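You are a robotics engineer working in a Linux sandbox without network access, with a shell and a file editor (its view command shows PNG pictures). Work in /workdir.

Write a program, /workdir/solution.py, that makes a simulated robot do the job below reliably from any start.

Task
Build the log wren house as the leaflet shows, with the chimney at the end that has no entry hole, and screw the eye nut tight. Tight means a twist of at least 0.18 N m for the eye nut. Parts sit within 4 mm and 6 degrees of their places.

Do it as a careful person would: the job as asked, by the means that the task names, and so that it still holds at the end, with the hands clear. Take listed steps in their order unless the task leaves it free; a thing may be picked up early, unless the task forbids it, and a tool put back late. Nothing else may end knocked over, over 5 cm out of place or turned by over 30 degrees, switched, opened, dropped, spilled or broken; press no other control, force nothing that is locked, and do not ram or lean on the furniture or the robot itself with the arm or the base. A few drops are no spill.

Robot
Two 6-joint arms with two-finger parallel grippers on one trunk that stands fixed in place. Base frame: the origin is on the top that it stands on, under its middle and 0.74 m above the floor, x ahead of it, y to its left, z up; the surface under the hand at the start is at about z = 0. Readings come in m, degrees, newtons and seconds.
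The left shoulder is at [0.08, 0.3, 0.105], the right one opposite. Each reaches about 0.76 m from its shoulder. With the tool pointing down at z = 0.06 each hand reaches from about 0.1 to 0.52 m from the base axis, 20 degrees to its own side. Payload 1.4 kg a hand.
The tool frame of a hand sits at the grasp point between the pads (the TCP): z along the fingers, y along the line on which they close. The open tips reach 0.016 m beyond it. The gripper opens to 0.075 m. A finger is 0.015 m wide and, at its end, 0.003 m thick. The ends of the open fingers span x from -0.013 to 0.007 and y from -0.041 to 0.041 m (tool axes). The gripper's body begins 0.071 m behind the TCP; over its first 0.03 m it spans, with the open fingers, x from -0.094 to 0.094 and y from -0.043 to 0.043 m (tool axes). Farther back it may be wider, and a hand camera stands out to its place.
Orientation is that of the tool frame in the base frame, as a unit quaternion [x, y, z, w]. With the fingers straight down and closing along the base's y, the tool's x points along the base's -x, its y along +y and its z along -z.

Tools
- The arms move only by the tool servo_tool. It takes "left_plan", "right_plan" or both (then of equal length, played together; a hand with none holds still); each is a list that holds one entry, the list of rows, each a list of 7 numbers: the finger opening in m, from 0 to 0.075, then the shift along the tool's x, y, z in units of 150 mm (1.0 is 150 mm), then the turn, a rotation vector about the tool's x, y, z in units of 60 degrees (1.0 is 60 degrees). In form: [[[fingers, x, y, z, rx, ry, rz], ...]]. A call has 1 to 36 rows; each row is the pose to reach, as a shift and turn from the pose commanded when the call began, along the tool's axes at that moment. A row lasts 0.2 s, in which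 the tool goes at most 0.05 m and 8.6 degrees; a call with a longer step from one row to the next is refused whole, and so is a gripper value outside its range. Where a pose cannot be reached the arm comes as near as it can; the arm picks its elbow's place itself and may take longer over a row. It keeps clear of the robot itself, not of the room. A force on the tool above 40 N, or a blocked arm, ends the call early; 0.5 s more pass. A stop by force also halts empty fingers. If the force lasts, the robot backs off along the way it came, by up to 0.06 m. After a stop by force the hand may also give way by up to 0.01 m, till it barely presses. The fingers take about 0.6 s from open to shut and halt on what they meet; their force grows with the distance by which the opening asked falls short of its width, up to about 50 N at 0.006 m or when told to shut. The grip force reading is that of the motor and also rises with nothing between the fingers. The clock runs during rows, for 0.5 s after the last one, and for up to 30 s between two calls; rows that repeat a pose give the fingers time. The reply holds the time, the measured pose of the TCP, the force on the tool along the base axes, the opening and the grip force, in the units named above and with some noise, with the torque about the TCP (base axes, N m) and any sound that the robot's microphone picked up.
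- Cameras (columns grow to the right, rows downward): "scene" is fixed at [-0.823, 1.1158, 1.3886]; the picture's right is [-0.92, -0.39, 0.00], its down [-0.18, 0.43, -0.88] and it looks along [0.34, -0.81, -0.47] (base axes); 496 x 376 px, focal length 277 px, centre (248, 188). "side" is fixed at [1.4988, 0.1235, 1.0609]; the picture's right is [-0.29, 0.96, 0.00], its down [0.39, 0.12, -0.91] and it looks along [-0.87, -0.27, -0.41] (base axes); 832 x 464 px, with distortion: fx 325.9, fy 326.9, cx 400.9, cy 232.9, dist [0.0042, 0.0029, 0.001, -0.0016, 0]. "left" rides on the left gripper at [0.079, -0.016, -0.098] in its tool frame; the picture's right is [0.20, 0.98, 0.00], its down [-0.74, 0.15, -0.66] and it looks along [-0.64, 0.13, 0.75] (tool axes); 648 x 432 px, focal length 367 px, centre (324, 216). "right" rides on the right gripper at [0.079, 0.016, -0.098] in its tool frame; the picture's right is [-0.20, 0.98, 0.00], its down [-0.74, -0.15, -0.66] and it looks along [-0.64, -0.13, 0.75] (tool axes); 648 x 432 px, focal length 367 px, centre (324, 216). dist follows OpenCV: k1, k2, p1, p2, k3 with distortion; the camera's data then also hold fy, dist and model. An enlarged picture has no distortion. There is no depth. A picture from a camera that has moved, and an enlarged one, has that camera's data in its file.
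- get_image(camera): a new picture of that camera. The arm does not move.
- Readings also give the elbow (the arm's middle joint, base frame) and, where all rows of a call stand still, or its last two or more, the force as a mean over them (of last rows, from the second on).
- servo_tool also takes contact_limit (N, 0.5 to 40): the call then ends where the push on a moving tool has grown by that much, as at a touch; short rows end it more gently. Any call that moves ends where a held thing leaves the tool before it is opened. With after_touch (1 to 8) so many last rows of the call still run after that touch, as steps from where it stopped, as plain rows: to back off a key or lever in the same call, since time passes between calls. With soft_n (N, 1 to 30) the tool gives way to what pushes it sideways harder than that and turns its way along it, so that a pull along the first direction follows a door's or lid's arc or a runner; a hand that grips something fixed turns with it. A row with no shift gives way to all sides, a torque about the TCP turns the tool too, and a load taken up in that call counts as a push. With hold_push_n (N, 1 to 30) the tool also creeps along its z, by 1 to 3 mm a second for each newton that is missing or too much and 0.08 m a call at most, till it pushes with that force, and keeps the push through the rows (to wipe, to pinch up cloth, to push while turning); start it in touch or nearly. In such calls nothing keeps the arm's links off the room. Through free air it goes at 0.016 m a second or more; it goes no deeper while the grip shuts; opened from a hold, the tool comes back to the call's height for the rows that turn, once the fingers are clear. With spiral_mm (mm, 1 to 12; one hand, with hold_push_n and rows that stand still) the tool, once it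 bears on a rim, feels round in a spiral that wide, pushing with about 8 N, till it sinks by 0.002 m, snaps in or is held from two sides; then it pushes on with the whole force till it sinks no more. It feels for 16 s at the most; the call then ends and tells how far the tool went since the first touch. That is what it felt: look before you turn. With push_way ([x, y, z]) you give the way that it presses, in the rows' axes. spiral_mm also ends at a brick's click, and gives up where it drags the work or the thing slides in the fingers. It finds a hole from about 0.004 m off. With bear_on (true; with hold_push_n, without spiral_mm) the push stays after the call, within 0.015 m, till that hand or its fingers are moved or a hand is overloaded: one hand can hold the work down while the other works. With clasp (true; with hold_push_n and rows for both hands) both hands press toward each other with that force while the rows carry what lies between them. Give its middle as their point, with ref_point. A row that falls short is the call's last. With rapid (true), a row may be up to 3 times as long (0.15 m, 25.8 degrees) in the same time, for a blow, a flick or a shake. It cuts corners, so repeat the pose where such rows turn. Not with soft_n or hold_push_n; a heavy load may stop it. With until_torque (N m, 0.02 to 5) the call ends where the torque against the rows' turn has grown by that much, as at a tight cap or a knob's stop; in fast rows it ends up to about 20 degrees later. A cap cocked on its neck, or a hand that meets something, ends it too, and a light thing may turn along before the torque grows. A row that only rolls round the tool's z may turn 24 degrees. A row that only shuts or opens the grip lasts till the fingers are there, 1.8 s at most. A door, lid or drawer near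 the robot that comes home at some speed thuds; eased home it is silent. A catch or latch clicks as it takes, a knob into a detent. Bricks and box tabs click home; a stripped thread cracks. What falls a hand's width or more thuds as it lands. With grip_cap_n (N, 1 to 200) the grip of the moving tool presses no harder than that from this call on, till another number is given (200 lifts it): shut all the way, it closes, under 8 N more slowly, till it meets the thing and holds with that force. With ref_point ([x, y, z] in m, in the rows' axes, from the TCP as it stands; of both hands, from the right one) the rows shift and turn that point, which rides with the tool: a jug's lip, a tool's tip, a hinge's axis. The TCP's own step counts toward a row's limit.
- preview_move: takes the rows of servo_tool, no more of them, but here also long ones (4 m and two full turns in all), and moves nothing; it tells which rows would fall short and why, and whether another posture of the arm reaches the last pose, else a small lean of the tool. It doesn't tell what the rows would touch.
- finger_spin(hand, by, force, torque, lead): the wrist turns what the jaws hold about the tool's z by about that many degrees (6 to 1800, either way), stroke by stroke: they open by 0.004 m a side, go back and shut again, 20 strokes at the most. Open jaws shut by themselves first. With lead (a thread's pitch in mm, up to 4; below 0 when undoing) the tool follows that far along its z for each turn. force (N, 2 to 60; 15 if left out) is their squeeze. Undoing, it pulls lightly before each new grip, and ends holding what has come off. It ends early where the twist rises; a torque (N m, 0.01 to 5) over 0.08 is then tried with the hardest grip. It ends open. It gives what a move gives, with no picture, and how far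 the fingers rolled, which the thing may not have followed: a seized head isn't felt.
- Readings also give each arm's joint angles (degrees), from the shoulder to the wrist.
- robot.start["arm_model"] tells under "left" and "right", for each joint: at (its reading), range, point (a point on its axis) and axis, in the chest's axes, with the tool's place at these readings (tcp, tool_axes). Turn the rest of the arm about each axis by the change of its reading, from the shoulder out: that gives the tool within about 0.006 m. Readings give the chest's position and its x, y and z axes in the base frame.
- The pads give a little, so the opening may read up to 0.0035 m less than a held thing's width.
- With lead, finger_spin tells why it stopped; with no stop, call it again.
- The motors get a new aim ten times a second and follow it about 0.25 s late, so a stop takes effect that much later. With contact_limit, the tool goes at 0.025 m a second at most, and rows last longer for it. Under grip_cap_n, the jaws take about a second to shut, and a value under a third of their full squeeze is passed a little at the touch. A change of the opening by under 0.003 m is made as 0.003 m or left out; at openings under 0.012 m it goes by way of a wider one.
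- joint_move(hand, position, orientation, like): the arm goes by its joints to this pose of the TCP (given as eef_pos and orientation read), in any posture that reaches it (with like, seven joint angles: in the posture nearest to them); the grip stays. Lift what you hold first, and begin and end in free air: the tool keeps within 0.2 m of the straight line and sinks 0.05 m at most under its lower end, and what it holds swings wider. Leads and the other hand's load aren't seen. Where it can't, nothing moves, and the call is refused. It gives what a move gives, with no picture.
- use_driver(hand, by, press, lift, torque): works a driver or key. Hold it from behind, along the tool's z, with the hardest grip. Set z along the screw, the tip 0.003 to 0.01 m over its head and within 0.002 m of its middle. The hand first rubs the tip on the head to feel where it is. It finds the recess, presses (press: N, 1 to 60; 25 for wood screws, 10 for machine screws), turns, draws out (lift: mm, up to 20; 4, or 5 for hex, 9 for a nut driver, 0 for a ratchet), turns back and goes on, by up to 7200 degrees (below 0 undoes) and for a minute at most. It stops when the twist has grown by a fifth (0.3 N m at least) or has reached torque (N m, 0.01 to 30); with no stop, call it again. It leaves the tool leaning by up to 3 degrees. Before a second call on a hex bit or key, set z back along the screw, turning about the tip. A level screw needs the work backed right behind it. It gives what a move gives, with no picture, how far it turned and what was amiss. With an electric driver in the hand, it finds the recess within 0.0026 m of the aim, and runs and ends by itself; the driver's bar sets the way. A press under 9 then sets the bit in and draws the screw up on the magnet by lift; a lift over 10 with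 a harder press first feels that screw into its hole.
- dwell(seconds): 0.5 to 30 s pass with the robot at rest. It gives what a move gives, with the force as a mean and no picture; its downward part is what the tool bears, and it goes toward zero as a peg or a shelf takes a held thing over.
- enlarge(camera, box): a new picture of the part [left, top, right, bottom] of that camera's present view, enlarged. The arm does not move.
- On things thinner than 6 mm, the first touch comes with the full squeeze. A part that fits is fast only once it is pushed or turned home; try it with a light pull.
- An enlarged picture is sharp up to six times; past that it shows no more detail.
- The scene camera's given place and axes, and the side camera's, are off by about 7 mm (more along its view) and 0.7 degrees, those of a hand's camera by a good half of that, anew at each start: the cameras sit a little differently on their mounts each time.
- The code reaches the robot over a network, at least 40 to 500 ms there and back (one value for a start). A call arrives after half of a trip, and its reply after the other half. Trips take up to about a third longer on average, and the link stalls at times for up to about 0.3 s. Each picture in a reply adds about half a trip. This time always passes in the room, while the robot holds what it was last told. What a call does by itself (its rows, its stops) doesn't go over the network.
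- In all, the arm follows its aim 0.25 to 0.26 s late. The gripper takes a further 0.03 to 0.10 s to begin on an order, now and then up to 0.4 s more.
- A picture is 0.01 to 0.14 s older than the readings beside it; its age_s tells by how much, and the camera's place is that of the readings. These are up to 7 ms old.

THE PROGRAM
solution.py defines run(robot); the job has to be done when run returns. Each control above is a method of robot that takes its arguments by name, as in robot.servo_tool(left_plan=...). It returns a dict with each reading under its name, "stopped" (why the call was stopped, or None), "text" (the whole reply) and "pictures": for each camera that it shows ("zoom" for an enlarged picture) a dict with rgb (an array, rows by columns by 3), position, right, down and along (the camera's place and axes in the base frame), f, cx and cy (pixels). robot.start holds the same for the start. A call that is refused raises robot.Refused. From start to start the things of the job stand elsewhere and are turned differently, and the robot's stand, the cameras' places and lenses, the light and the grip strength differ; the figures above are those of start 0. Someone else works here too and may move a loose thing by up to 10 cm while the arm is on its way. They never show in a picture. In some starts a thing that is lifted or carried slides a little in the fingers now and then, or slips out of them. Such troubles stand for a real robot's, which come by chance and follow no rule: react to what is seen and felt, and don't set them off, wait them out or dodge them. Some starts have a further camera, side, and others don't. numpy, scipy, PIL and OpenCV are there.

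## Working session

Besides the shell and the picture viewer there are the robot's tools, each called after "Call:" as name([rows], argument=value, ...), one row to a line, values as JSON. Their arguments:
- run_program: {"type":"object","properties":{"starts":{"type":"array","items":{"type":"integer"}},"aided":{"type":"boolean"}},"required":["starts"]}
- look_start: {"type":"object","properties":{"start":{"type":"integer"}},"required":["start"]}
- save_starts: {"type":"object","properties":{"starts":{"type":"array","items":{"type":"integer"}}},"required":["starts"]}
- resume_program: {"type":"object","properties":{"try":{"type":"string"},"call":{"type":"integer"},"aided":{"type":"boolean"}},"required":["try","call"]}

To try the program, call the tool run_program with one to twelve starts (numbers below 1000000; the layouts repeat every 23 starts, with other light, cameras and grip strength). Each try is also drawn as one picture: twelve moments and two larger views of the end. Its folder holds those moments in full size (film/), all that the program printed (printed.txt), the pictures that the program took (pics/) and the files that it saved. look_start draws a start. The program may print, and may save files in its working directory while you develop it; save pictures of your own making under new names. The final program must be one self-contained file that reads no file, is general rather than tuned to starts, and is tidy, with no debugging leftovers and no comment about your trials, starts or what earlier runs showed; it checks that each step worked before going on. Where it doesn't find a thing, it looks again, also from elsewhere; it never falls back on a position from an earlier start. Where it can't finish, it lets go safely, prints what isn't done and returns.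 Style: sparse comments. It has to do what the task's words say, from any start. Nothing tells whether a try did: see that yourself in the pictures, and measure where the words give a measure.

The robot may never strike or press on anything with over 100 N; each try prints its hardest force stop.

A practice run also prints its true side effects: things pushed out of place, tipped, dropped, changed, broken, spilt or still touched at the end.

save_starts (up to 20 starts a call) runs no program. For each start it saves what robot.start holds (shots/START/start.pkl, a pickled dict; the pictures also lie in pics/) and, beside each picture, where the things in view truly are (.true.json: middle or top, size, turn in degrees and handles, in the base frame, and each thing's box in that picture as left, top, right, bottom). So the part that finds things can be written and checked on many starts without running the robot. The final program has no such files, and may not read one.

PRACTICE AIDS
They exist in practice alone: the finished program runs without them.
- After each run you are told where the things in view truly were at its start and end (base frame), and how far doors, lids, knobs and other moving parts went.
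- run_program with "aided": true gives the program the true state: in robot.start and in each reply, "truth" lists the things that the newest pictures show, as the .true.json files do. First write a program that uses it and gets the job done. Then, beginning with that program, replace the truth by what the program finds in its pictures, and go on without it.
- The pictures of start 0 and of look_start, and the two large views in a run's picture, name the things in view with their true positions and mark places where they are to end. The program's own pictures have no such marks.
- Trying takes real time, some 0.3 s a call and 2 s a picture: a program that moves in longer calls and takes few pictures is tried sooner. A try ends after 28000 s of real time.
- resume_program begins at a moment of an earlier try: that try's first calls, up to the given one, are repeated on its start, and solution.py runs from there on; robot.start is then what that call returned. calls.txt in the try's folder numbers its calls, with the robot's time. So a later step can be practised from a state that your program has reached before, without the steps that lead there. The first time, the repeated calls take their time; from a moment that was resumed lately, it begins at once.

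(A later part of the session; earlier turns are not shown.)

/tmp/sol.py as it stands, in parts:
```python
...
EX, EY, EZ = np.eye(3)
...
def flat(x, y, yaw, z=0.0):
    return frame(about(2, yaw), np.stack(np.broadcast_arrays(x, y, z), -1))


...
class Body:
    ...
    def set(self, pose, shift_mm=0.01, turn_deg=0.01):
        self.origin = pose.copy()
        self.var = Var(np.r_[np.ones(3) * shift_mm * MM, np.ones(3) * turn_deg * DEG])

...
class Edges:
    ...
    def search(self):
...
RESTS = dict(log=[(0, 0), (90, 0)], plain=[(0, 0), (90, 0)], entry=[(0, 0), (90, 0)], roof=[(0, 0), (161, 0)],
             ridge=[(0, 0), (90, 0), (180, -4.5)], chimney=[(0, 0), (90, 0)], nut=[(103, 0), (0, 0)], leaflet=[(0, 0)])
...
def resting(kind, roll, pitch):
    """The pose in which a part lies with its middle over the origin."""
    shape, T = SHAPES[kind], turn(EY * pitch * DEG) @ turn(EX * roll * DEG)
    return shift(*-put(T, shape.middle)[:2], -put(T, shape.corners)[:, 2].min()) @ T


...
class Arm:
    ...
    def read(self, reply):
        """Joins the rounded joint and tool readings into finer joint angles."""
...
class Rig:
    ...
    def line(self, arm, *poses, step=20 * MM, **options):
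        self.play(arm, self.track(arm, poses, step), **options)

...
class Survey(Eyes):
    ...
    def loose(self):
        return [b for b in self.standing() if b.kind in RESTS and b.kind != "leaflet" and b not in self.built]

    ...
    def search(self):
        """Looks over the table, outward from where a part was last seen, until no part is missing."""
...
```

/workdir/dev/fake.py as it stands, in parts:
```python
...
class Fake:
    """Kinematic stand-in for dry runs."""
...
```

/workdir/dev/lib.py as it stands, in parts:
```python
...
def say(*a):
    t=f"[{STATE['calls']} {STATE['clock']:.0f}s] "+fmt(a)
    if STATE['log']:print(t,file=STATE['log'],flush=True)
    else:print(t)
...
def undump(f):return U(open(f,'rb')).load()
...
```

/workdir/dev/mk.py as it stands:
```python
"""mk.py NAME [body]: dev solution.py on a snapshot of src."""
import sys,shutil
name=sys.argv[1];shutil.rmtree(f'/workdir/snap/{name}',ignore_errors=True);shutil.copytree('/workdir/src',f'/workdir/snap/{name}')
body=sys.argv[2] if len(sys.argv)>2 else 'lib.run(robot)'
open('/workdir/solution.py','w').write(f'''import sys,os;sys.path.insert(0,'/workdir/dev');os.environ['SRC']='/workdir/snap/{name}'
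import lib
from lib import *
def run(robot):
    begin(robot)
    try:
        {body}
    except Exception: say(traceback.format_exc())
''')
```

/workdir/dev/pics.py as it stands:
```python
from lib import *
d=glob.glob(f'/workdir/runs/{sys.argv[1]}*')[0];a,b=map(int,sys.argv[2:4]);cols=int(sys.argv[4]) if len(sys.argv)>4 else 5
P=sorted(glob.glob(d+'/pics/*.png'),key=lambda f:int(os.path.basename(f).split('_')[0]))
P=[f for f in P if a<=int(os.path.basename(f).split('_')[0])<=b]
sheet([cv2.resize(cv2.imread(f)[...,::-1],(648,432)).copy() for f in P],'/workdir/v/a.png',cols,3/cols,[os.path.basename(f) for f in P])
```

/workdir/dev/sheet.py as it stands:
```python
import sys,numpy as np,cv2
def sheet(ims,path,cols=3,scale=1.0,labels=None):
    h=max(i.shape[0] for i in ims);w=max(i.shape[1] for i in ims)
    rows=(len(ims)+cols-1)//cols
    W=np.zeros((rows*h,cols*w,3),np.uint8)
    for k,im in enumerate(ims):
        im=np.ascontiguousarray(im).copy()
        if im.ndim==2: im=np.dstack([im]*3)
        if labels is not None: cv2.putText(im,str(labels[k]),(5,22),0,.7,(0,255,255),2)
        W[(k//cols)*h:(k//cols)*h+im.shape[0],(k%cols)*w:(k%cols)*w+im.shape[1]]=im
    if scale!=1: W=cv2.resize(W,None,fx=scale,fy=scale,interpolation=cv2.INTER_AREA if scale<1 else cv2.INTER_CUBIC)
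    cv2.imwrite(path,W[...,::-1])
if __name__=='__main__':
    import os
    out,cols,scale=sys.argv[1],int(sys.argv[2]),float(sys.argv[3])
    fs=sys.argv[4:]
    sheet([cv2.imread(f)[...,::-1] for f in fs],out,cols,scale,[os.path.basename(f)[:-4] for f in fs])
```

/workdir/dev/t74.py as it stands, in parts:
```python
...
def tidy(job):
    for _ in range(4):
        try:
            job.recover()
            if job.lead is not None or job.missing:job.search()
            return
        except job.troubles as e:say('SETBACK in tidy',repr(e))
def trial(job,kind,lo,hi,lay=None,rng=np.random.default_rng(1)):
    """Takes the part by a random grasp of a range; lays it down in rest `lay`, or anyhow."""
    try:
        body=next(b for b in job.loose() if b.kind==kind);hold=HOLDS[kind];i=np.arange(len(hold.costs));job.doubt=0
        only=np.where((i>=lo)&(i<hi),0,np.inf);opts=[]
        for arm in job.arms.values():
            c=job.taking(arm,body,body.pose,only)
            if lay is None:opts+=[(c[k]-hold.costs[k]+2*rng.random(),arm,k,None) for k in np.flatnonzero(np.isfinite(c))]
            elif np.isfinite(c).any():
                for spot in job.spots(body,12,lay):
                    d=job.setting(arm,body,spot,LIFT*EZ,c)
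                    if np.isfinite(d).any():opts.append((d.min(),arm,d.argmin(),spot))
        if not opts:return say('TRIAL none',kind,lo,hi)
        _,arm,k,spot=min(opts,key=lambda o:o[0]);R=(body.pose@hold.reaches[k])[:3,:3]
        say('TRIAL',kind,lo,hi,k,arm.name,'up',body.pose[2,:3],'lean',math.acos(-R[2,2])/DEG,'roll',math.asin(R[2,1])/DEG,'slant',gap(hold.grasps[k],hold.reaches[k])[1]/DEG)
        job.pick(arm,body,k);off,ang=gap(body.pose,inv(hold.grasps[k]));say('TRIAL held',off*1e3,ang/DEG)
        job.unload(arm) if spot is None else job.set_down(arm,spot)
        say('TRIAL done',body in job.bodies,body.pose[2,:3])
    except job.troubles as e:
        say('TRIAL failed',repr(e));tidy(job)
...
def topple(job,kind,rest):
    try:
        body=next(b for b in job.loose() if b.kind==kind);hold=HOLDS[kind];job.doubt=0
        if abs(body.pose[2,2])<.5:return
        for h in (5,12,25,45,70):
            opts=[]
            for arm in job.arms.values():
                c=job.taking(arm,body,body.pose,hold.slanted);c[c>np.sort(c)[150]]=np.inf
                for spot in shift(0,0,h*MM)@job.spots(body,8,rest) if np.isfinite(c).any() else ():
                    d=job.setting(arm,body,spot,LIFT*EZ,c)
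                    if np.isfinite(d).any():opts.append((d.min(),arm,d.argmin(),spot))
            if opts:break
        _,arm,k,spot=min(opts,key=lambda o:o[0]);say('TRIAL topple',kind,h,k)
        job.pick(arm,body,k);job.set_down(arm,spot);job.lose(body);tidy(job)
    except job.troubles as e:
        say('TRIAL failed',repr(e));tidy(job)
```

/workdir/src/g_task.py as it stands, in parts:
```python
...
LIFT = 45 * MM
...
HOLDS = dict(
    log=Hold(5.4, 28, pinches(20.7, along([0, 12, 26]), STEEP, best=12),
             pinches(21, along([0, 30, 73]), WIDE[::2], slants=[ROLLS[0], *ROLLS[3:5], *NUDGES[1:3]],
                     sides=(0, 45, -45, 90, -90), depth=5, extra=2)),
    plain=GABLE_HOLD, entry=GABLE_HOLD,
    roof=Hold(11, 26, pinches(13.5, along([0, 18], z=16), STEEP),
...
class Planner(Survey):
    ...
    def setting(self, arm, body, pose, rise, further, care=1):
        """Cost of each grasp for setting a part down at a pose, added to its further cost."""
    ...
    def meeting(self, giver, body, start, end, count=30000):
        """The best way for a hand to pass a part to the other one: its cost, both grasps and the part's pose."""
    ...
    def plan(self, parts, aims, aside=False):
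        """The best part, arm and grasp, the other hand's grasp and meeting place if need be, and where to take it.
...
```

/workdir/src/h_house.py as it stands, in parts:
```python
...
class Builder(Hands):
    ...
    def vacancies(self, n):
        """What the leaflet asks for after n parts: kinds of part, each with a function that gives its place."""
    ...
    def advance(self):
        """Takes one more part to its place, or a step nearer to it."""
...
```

View /workdir/v/a.png

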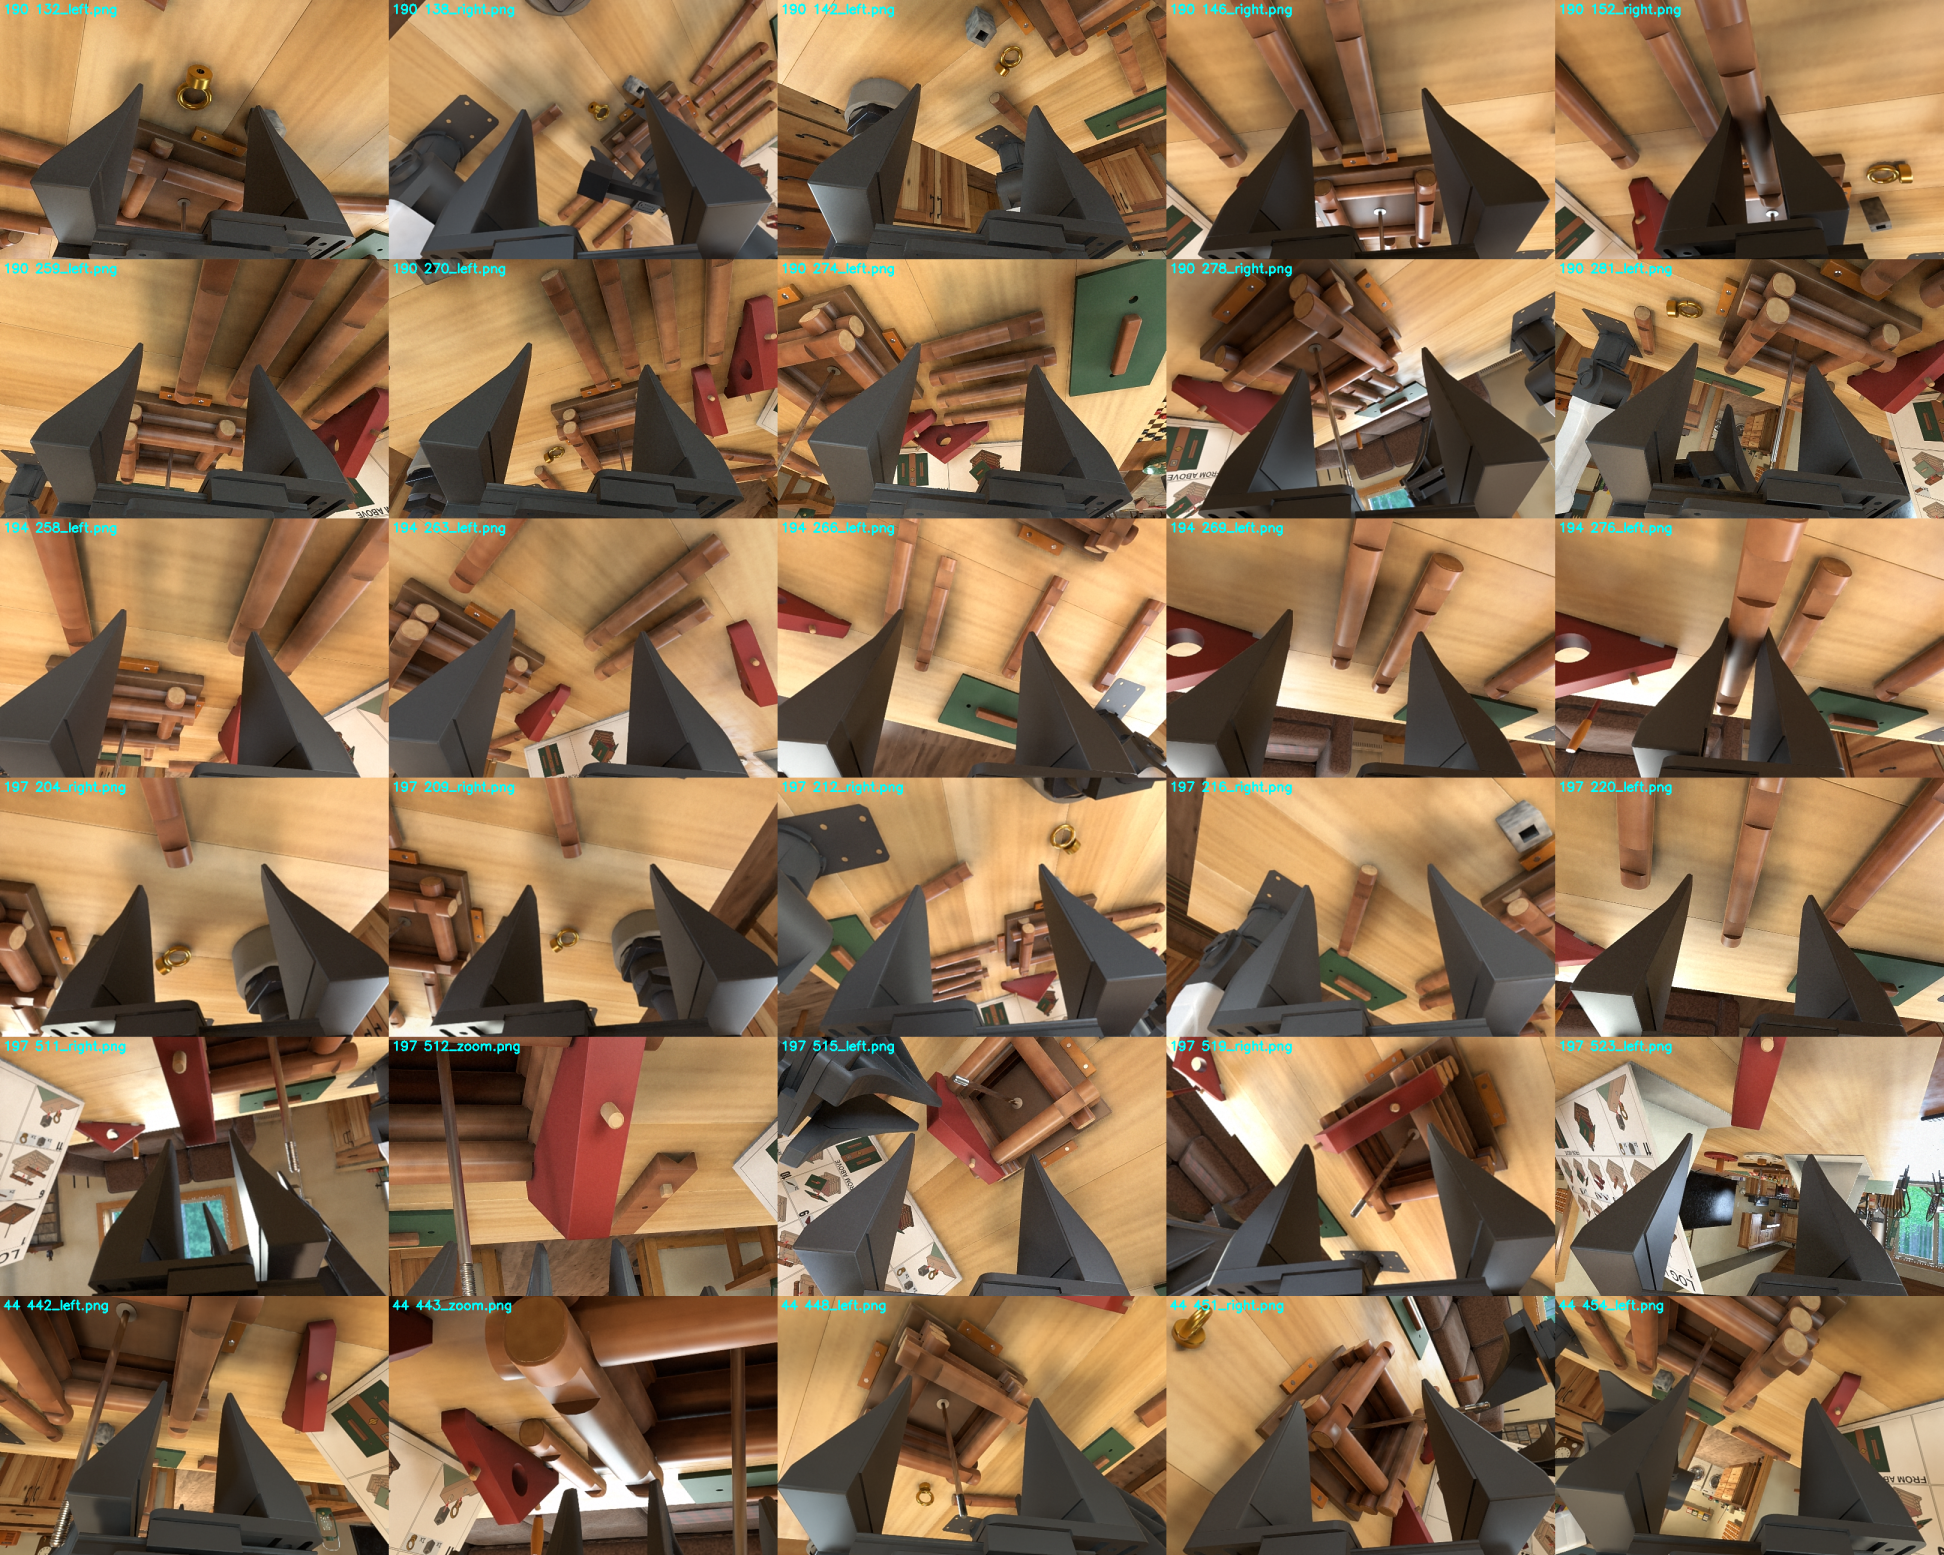

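```bash
cd /workdir && cat > dev/t77.py <<'E'
import glob,sys,re
for d in sorted(glob.glob(f'/workdir/runs/{sys.argv[1]}*')):
    C=[l.split() for l in open(d+'/calls.txt')];s=''.join(dict(servo_tool='s',joint_move='J',get_image='i',enlarge='e',dwell='d')[c[3]] for c in C)
    end=re.search(r'Js+es{5,6}i',s).start();b=s[:end]
    picks=[m.start() for m in re.finditer(r'(?=isssssi)',b)];det=len(re.findall(r'iisssi',b));relay=len(re.findall(r'iJs+isssss+J',b))
    odd=[(m.start()+1,m.group(1)) for m in re.finditer(r'(?=(i(s{1,4}|s{6,})J))',b)]
    print(d.split('start')[-1],'picks',len(picks),'detours',det,'relays',relay,'surplus',len(picks)-det-19,odd)
E
python dev/t77.py 054; python dev/pics.py 053_start21 606 633 4
cd dev; cat > t78.py <<'E'
from lib import *
from fake import Fake
import lib
kind=sys.argv[1];rest=RESTS[kind][int(sys.argv[2])];n=4
job=undump(f'/tmp/scene{n}.pkl');job.robot=Fake();costs=[];job.glance=lambda *a,**k:[]
lib.note=lambda what,*a:costs.append(a[1]) if a[0]=='cost' else None
while len(job.built)<17:
    k,aim=job.vacancies(len(job.built))[0];b=next(b for b in job.loose() if b.kind==k);b.set(aim());job.built.append(b)
body=next(b for b in job.loose() if b.kind==kind);aims=[aim for k,aim in job.vacancies(17)];rng=np.random.default_rng(0)
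for x,y in [(.3,.13),(.4,-.18),(.15,-.1),(.45,.2),(.25,-.3),(.52,-.12),(.35,.3),(.2,.15)]:
    body.set(flat(x,y,rng.uniform(0,6.28))@resting(kind,*rest));line=[];job.doubt=1;t0=time.time()
    for _ in range(3):
        try:b,arm,k,meeting,goal=job.plan([body],aims)
        except NoWay:line.append('X');job.doubt+=1;continue
        line.append(f'{costs[-1]:.0f}'+('R' if meeting else '')+('' if callable(goal) else 'd')+f'[{k},{meeting[0] if meeting else ""}]');break
    print(x,y,*line,f'({time.time()-t0:.0f}s)',flush=True)
E
SRC=/workdir/snap/a48 timeout 400 python t78.py chimney 1 > /tmp/m1 2>&1 & timeout 400 python t78.py chimney 1 > /tmp/m2 2>&1; wait; paste -d'|' <(awk '{printf "%-45s\n",$0}' /tmp/m1) /tmp/m2
```

```text
186 picks 22 detours 3 relays 0 surplus 0 []
188 picks 21 detours 2 relays 0 surplus 0 []
189 picks 21 detours 2 relays 0 surplus 0 []
190 picks 22 detours 3 relays 0 surplus 0 [(106, 'isJ'), (221, 'isssssssJ')]
0.3 0.13 X X X (37s)                         |0.3 0.13 18R[2369,195] (14s)
0.4 -0.18 18R[1242,390] (13s)                |0.4 -0.18 18R[1241,390] (13s)
0.15 -0.1 17R[1242,0] (13s)                  |0.15 -0.1 17R[2261,210] (14s)
0.45 0.2 17R[925,0] (13s)                    |0.45 0.2 17R[925,0] (15s)
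0.25 -0.3 17R[1199,390] (12s)                |0.25 -0.3 18R[1201,390] (15s)
0.52 -0.12 X X X (35s)                       |0.52 -0.12 103d[375,] (13s)
0.35 0.3 17R[905,30] (11s)                   |0.35 0.3 18R[1200,30] (13s)
0.2 0.15 17R[905,30] (13s)                   |0.2 0.15 17R[2261,195] (15s)
Traceback (most recent call last):
  File "/workdir/dev/t77.py", line 4, in <module>
    end=re.search(r'Js+es{5,6}i',s).start();b=s[:end]
        ^^^^^^^^^^^^^^^^^^^^^^^^^^^^^^^^^
AttributeError: 'NoneType' object has no attribute 'start'
```

View /workdir/v/a.png

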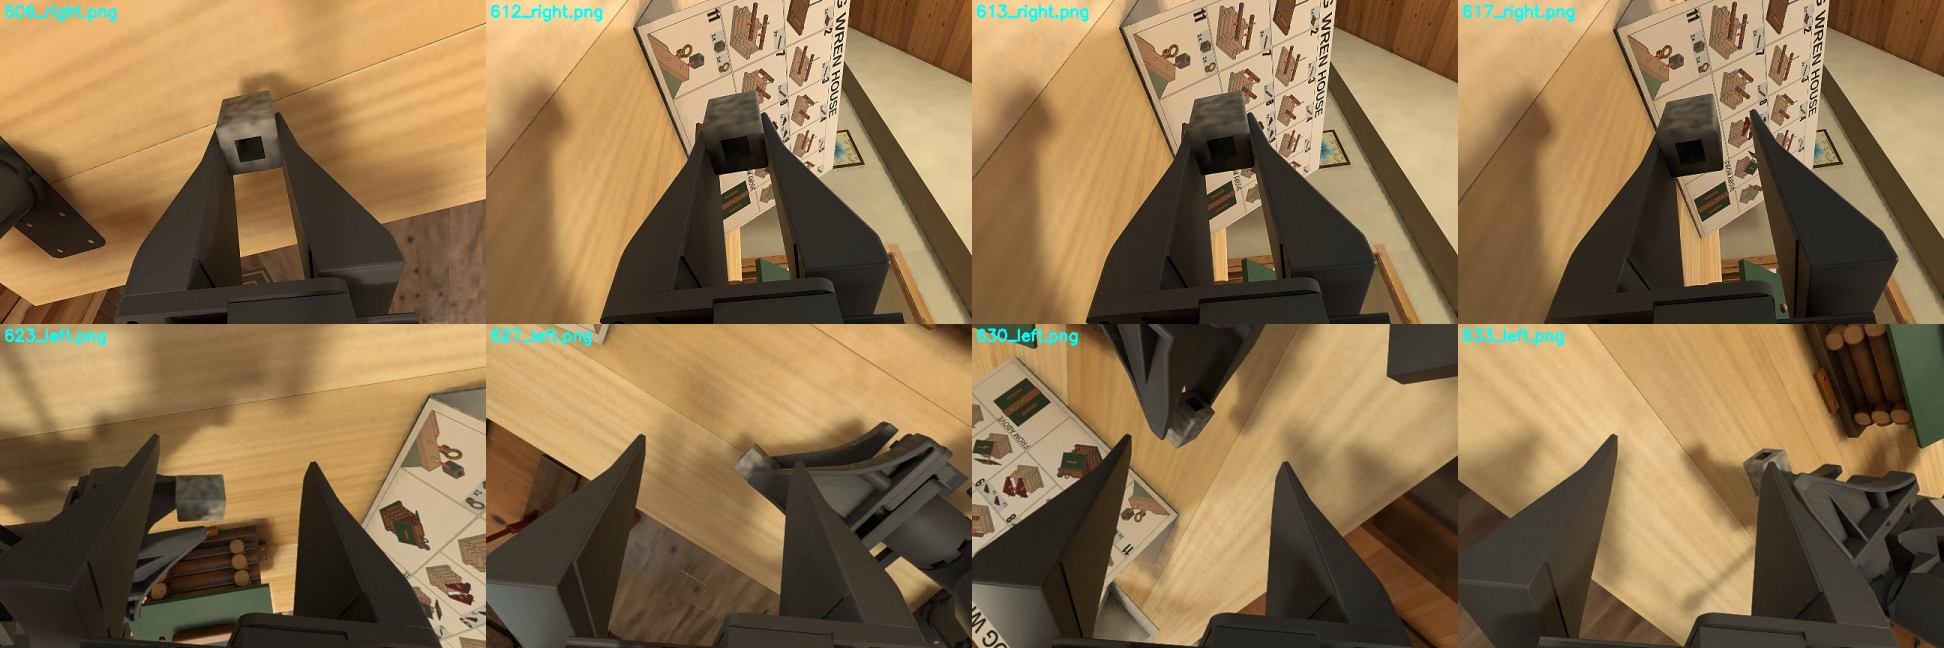

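```bash
cd /workdir && sed -i "s/end=re.search(r'Js+es{5,6}i',s).start()/end=s.rindex('ie')/" dev/t77.py && python dev/t77.py 054 && python - <<'E'
s=open('/workdir/dev/t74.py').read()
s=s.replace("""                    d=job.setting(arm,body,spot,LIFT*EZ,c)
                    if np.isfinite(d).any():opts.append((d.min(),arm,d.argmin(),spot))
            if opts:break
""","""                    d=job.setting(arm,body,spot,LIFT*EZ,c+np.where(np.abs((spot@hold.grasps)[:,2,1])>.3,np.inf,0))+20*abs(spot[1,3])
                    if np.isfinite(d).any():opts.append((d.min(),arm,d.argmin(),spot))
            if opts:break
""").replace("c[c>np.sort(c)[150]]=np.inf","c[c>np.sort(c)[400]]=np.inf")
s+='''
def force(job,kind,lo,hi,n):
    """Lets the job go on with the part, first favouring a range of grasps."""
    hold=HOLDS[kind];old=hold.costs.copy();i=np.arange(len(old));hold.costs=old+np.where((i>=lo)&(i<hi)|np.isfinite(hold.unfit),0,25)
    for _ in range(6):
        try:
            if len(job.built)>=n:break
            job.advance()
        except job.troubles as e:
            say('TRIAL failed',repr(e));job.doubt+=1;tidy(job)
        hold.costs=old
    say('TRIAL forced',len(job.built))
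'''
open('/workdir/dev/t74.py','w').write(s)
E
python dev/mk.py a53 "from t74 import trial,topple,force;job=restore('051_start21',544);[(topple(job,'chimney',(90,0)),trial(job,'chimney',*r)) for r in [(2036,2432)]*3+[(1244,2036)]];topple(job,'chimney',(90,0));force(job,'chimney',2036,2432,18);[(topple(job,'nut',(103,0)),trial(job,'nut',*r)) for r in [(796,1104),(1104,1368)]*3];force(job,'nut',1104,1368,19);checkpoint(job)"
```

```text
186 picks 22 detours 3 relays 0 surplus 0 []
188 picks 21 detours 2 relays 0 surplus 0 []
189 picks 21 detours 2 relays 0 surplus 0 []
190 picks 22 detours 3 relays 0 surplus 0 [(106, 'isJ'), (221, 'isssssssJ')]
192 picks 21 detours 2 relays 0 surplus 0 []
194 picks 22 detours 3 relays 0 surplus 0 [(225, 'issJ')]
197 picks 20 detours 1 relays 0 surplus 0 [(170, 'issJ')]
201 picks 21 detours 2 relays 0 surplus 0 []
203 picks 21 detours 2 relays 0 surplus 0 []
44 picks 21 detours 2 relays 1 surplus 0 [(703, 'issssssJ')]
```

Call:
resume_program(try="051_start21", call=544)

```text
start 21: the program ran to its end; ended at 1425 s after 225 calls; force stops 0; side effects: none; picture: runs/055_start21/film.png
truly, at the start (base frame, m): notched log middle [0.162, 0.105, 0.011], turned -128.0 degrees; notched log middle [0.264, 0.172, 0.011], turned -98.0 degrees; notched log middle [0.318, 0.161, 0.011], turned -95.0 degrees; notched log middle [0.368, 0.17, 0.011], turned -92.0 degrees; notched log middle [0.169, -0.233, 0.011], turned -77.0 degrees; notched log middle [0.436, 0.218, 0.011], turned -89.0 degrees; notched log middle [0.491, 0.197, 0.011], turned -89.0 degrees; notched log middle [0.267, -0.228, 0.011], turned -105.0 degrees; notched log middle [0.536, -0.267, 0.011], turned 20.0 degrees; notched log middle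 [0.333, -0.226, 0.011], turned -88.0 degrees; notched log middle [0.381, -0.207, 0.011], turned -87.0 degrees; notched log middle [0.43, -0.223, 0.011], turned -90.0 degrees; entry gable middle [0.535, 0.166, 0.035], turned 93.0 degrees; plain gable middle [0.527, -0.083, 0.035], turned 112.0 degrees; roof board middle [0.315, 0.333, 0.011], turned -87.0 degrees; roof board middle [0.336, -0.383, 0.011], turned -94.0 degrees
truly, at the end (base frame, m): notched log middle [0.28, -0.026, 0.027], turned -89.0 degrees; notched log middle [0.334, 0.029, 0.039], turned 1.0 degrees; notched log middle [0.336, 0.028, 0.062], turned 0.0 degrees; notched log middle [0.39, -0.026, 0.05], turned -89.0 degrees; notched log middle [0.391, -0.026, 0.073], turned -90.0 degrees; notched log middle [0.335, 0.029, 0.084], turned 0.0 degrees; notched log middle [0.335, -0.081, 0.084], turned 0.0 degrees; notched log middle [0.39, -0.025, 0.027], turned -89.0 degrees; notched log middle [0.281, -0.026, 0.073], turned 90.0 degrees; notched log middle [0.336, -0.08, 0.039], turned -179.0 degrees; notched log middle [0.28, -0.027, 0.05], turned -89.0 degrees; notched log middle [0.336, -0.081, 0.062], turned 0.0 degrees; entry gable middle [0.28, -0.027, 0.119], turned 90.0 degrees; plain gable middle [0.39, -0.026, 0.119], turned 90.0 degrees; roof board middle [0.334, 0.029, 0.128], turned -90.0 degrees; roof board middle [0.336, -0.082, 0.128], turned -90.0 degrees
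```

```bash
cd /workdir && cp /tmp/final_v2.py solution.py && grep -E "TRIAL|SETBACK|LOST|FOUND|grip |STOPPED|Traceback|RELAY|PLAN|DETOUR|PLACED" runs/055_start21/log.txt | cut -c1-150
```

```text
[544 0s] TRIAL failed ValueError('min() iterable argument is empty')
[544 0s] TRIAL none chimney 2036 2432
[544 0s] TRIAL topple chimney 70 315
[552 1018s] grip chimney 24.10 [0.14 0.42 0.16]
[564 1042s] LOST chimney [251.12 192.46  12.15]
[572 1056s] FOUND chimney False [256.81 190.83  12.28] [ 85.03 -34.61 -34.71]
[572 1056s] TRIAL chimney 2036 2432 2270 left up [-0.  1.  0.] lean 11.96 roll -0.07 slant 0.00
[581 1078s] grip chimney 33.40 [ 0.49 -0.13  0.38]
[583 1080s] TRIAL held 0.55 1.16
[591 1096s] TRIAL done True [-0.  1.  0.]
[591 1096s] TRIAL chimney 2036 2432 2378 right up [-0.  1.  0.] lean 0.11 roll 0.01 slant 0.00
[600 1122s] grip chimney 33.40 [-0.26 -0.16 -0.57]
[602 1124s] TRIAL held 1.54 1.37
[611 1144s] TRIAL done True [-0.  1. -0.]
[611 1144s] TRIAL chimney 1244 2036 1495 right up [-0.  1. -0.] lean 0.07 roll 0.07 slant 2.00
[619 1159s] grip chimney 24.30 [ 0.34 -0.47 -0.07]
[621 1160s] TRIAL held 0.96 1.34
[629 1172s] TRIAL done True [-0.  1. -0.]
[629 1172s] RELAY chimney right [ 296.07 -135.27  286.89] [-18.93  63.25 164.26] 195 [-0.   -3.94 27.87]
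[629 1172s] PLAN 17 chimney [ 0.22 -0.24  0.01] right [ 3.15  9.54 16.6 ] lean 90.00 roll 90.00 [393.66 -24.84 169.64] [nan nan nan nan nan nan]
[637 1200s] grip chimney 33.40 [ 0.19 -0.27 -0.44]
[650 1220s] grip chimney 24.50 [-1.58  0.25  0.71]
[671 1254s] PLACED chimney 0 0.71 [392.45 -25.56 170.37]
[671 1254s] TRIAL forced 18
[671 1254s] TRIAL failed ValueError('min() iterable argument is empty')
[672 1258s] TRIAL nut 796 1104 827 right up [-0.  0.  1.] lean 44.23 roll 15.02 slant 0.00
[679 1274s] grip nut 31.00 [-0.09  0.25  0.36]
[681 1276s] TRIAL held 0.66 4.95
[691 1293s] TRIAL done True [-0.   -0.01  1.  ]
[691 1293s] TRIAL failed ValueError('min() iterable argument is empty')
[692 1296s] TRIAL none nut 1104 1368
[692 1296s] TRIAL failed ValueError('min() iterable argument is empty')
[692 1296s] TRIAL nut 796 1104 837 right up [-0.   -0.01  1.  ] lean 53.16 roll 0.13 slant 0.00
[700 1307s] grip nut 31.90 [0.99 0.24 0.52]
[702 1309s] TRIAL held 1.93 0.75
[710 1327s] TRIAL done True [-0.   -0.01  1.  ]
[710 1327s] TRIAL failed ValueError('min() iterable argument is empty')
[710 1327s] TRIAL none nut 1104 1368
[710 1327s] TRIAL failed ValueError('min() iterable argument is empty')
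[710 1327s] TRIAL nut 796 1104 839 right up [-0.   -0.01  1.  ] lean 29.41 roll 0.19 slant 0.00
[718 1340s] grip nut 31.90 [ 0.71 -0.97  0.19]
[720 1342s] TRIAL held 0.65 0.74
[728 1353s] TRIAL done True [ 0.01 -0.01  1.  ]
[728 1353s] TRIAL failed ValueError('min() iterable argument is empty')
[728 1353s] TRIAL none nut 1104 1368
[728 1353s] RELAY nut right [321.26 143.81 221.39] [ 36.13 -43.    24.99] 3 [ 0.   10.46  4.37]
[728 1353s] PLAN 18 nut [ 0.35 -0.25  0.  ] right [-0.1   0.   47.05] lean 7.00 roll 0.00 [335.19 -25.32 175.6 ] [nan nan nan nan nan nan]
[736 1369s] grip nut 5.30 [-0.53 -1.08 -0.05]
[749 1393s] grip nut 19.90 [-0.97  0.27  0.24]
[769 1424s] PLACED nut 0 0.79 [335.86 -25.69 175.27]
[769 1424s] TRIAL forced 19
```

```bash
cd /workdir && cmp solution.py runs/054_start44/solution.py && cmp solution.py runs/054_start203/solution.py && echo "identical to the file that ran" ; wc -l solution.py; grep -n -E "^(import|from) " solution.py; echo "--- suspicious:"; grep -n -i -E "open\(|pickle|truth|note\(|traceback|/workdir|/tmp|imwrite|imread|TODO|debug|trial|start [0-9]" solution.py; echo "--- prints:"; grep -n "print(" solution.py; echo "--- comments:"; grep -n -E "^\s*#" solution.py | grep -v -- "-----" | cut -c1-170
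```

```text
identical to the file that ran
2502 solution.py
2:import contextlib
3:import copy
4:import itertools
5:import math
6:from collections import Counter
7:from functools import partial
8:from types import SimpleNamespace
10:import cv2
11:import numpy as np
12:from scipy.linalg import block_diag
13:from scipy.spatial import ConvexHull
14:from scipy.spatial.transform import Rotation
--- suspicious:
--- prints:
2489:                print("While clearing the hands:", trouble)
2497:        print("Stopped:", trouble)
2502:    print("Not done: " + ", ".join(undone) if undone else "The house is built and the eye nut is tight.")
--- comments:
247:# The kit's measures in millimetres; _l, _w and _h are half lengths, widths and heights.
361:    # Where the house will stand, and where things may stand before the table has been looked at.
446:        # With the fingers down, the grasp point is read to within a few millimetres.
790:# Roll and pitch (degrees) with which each kind can lie on the table; the usual one first.
973:        # The second relief leaves out what may overhang the part.
1178:        # The bulk of the hand keeps farther off the parts than its tips; a part that is astray may lie anywhere.
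2185:            # The rod stands in its hole.
2351:        # A ValueError comes of a degenerate fit.
2459:        # The roof and all that is on it get a last look.
```

```bash
cd /workdir && cmp solution.py /tmp/final_v2.py && echo identical && python3 -m py_compile solution.py && echo compiles && wc -l solution.py && grep -nE "open\(|pickle|np\.load|imread|imwrite|truth" solution.py | head
```

```text
identical
compiles
2502 solution.py
```

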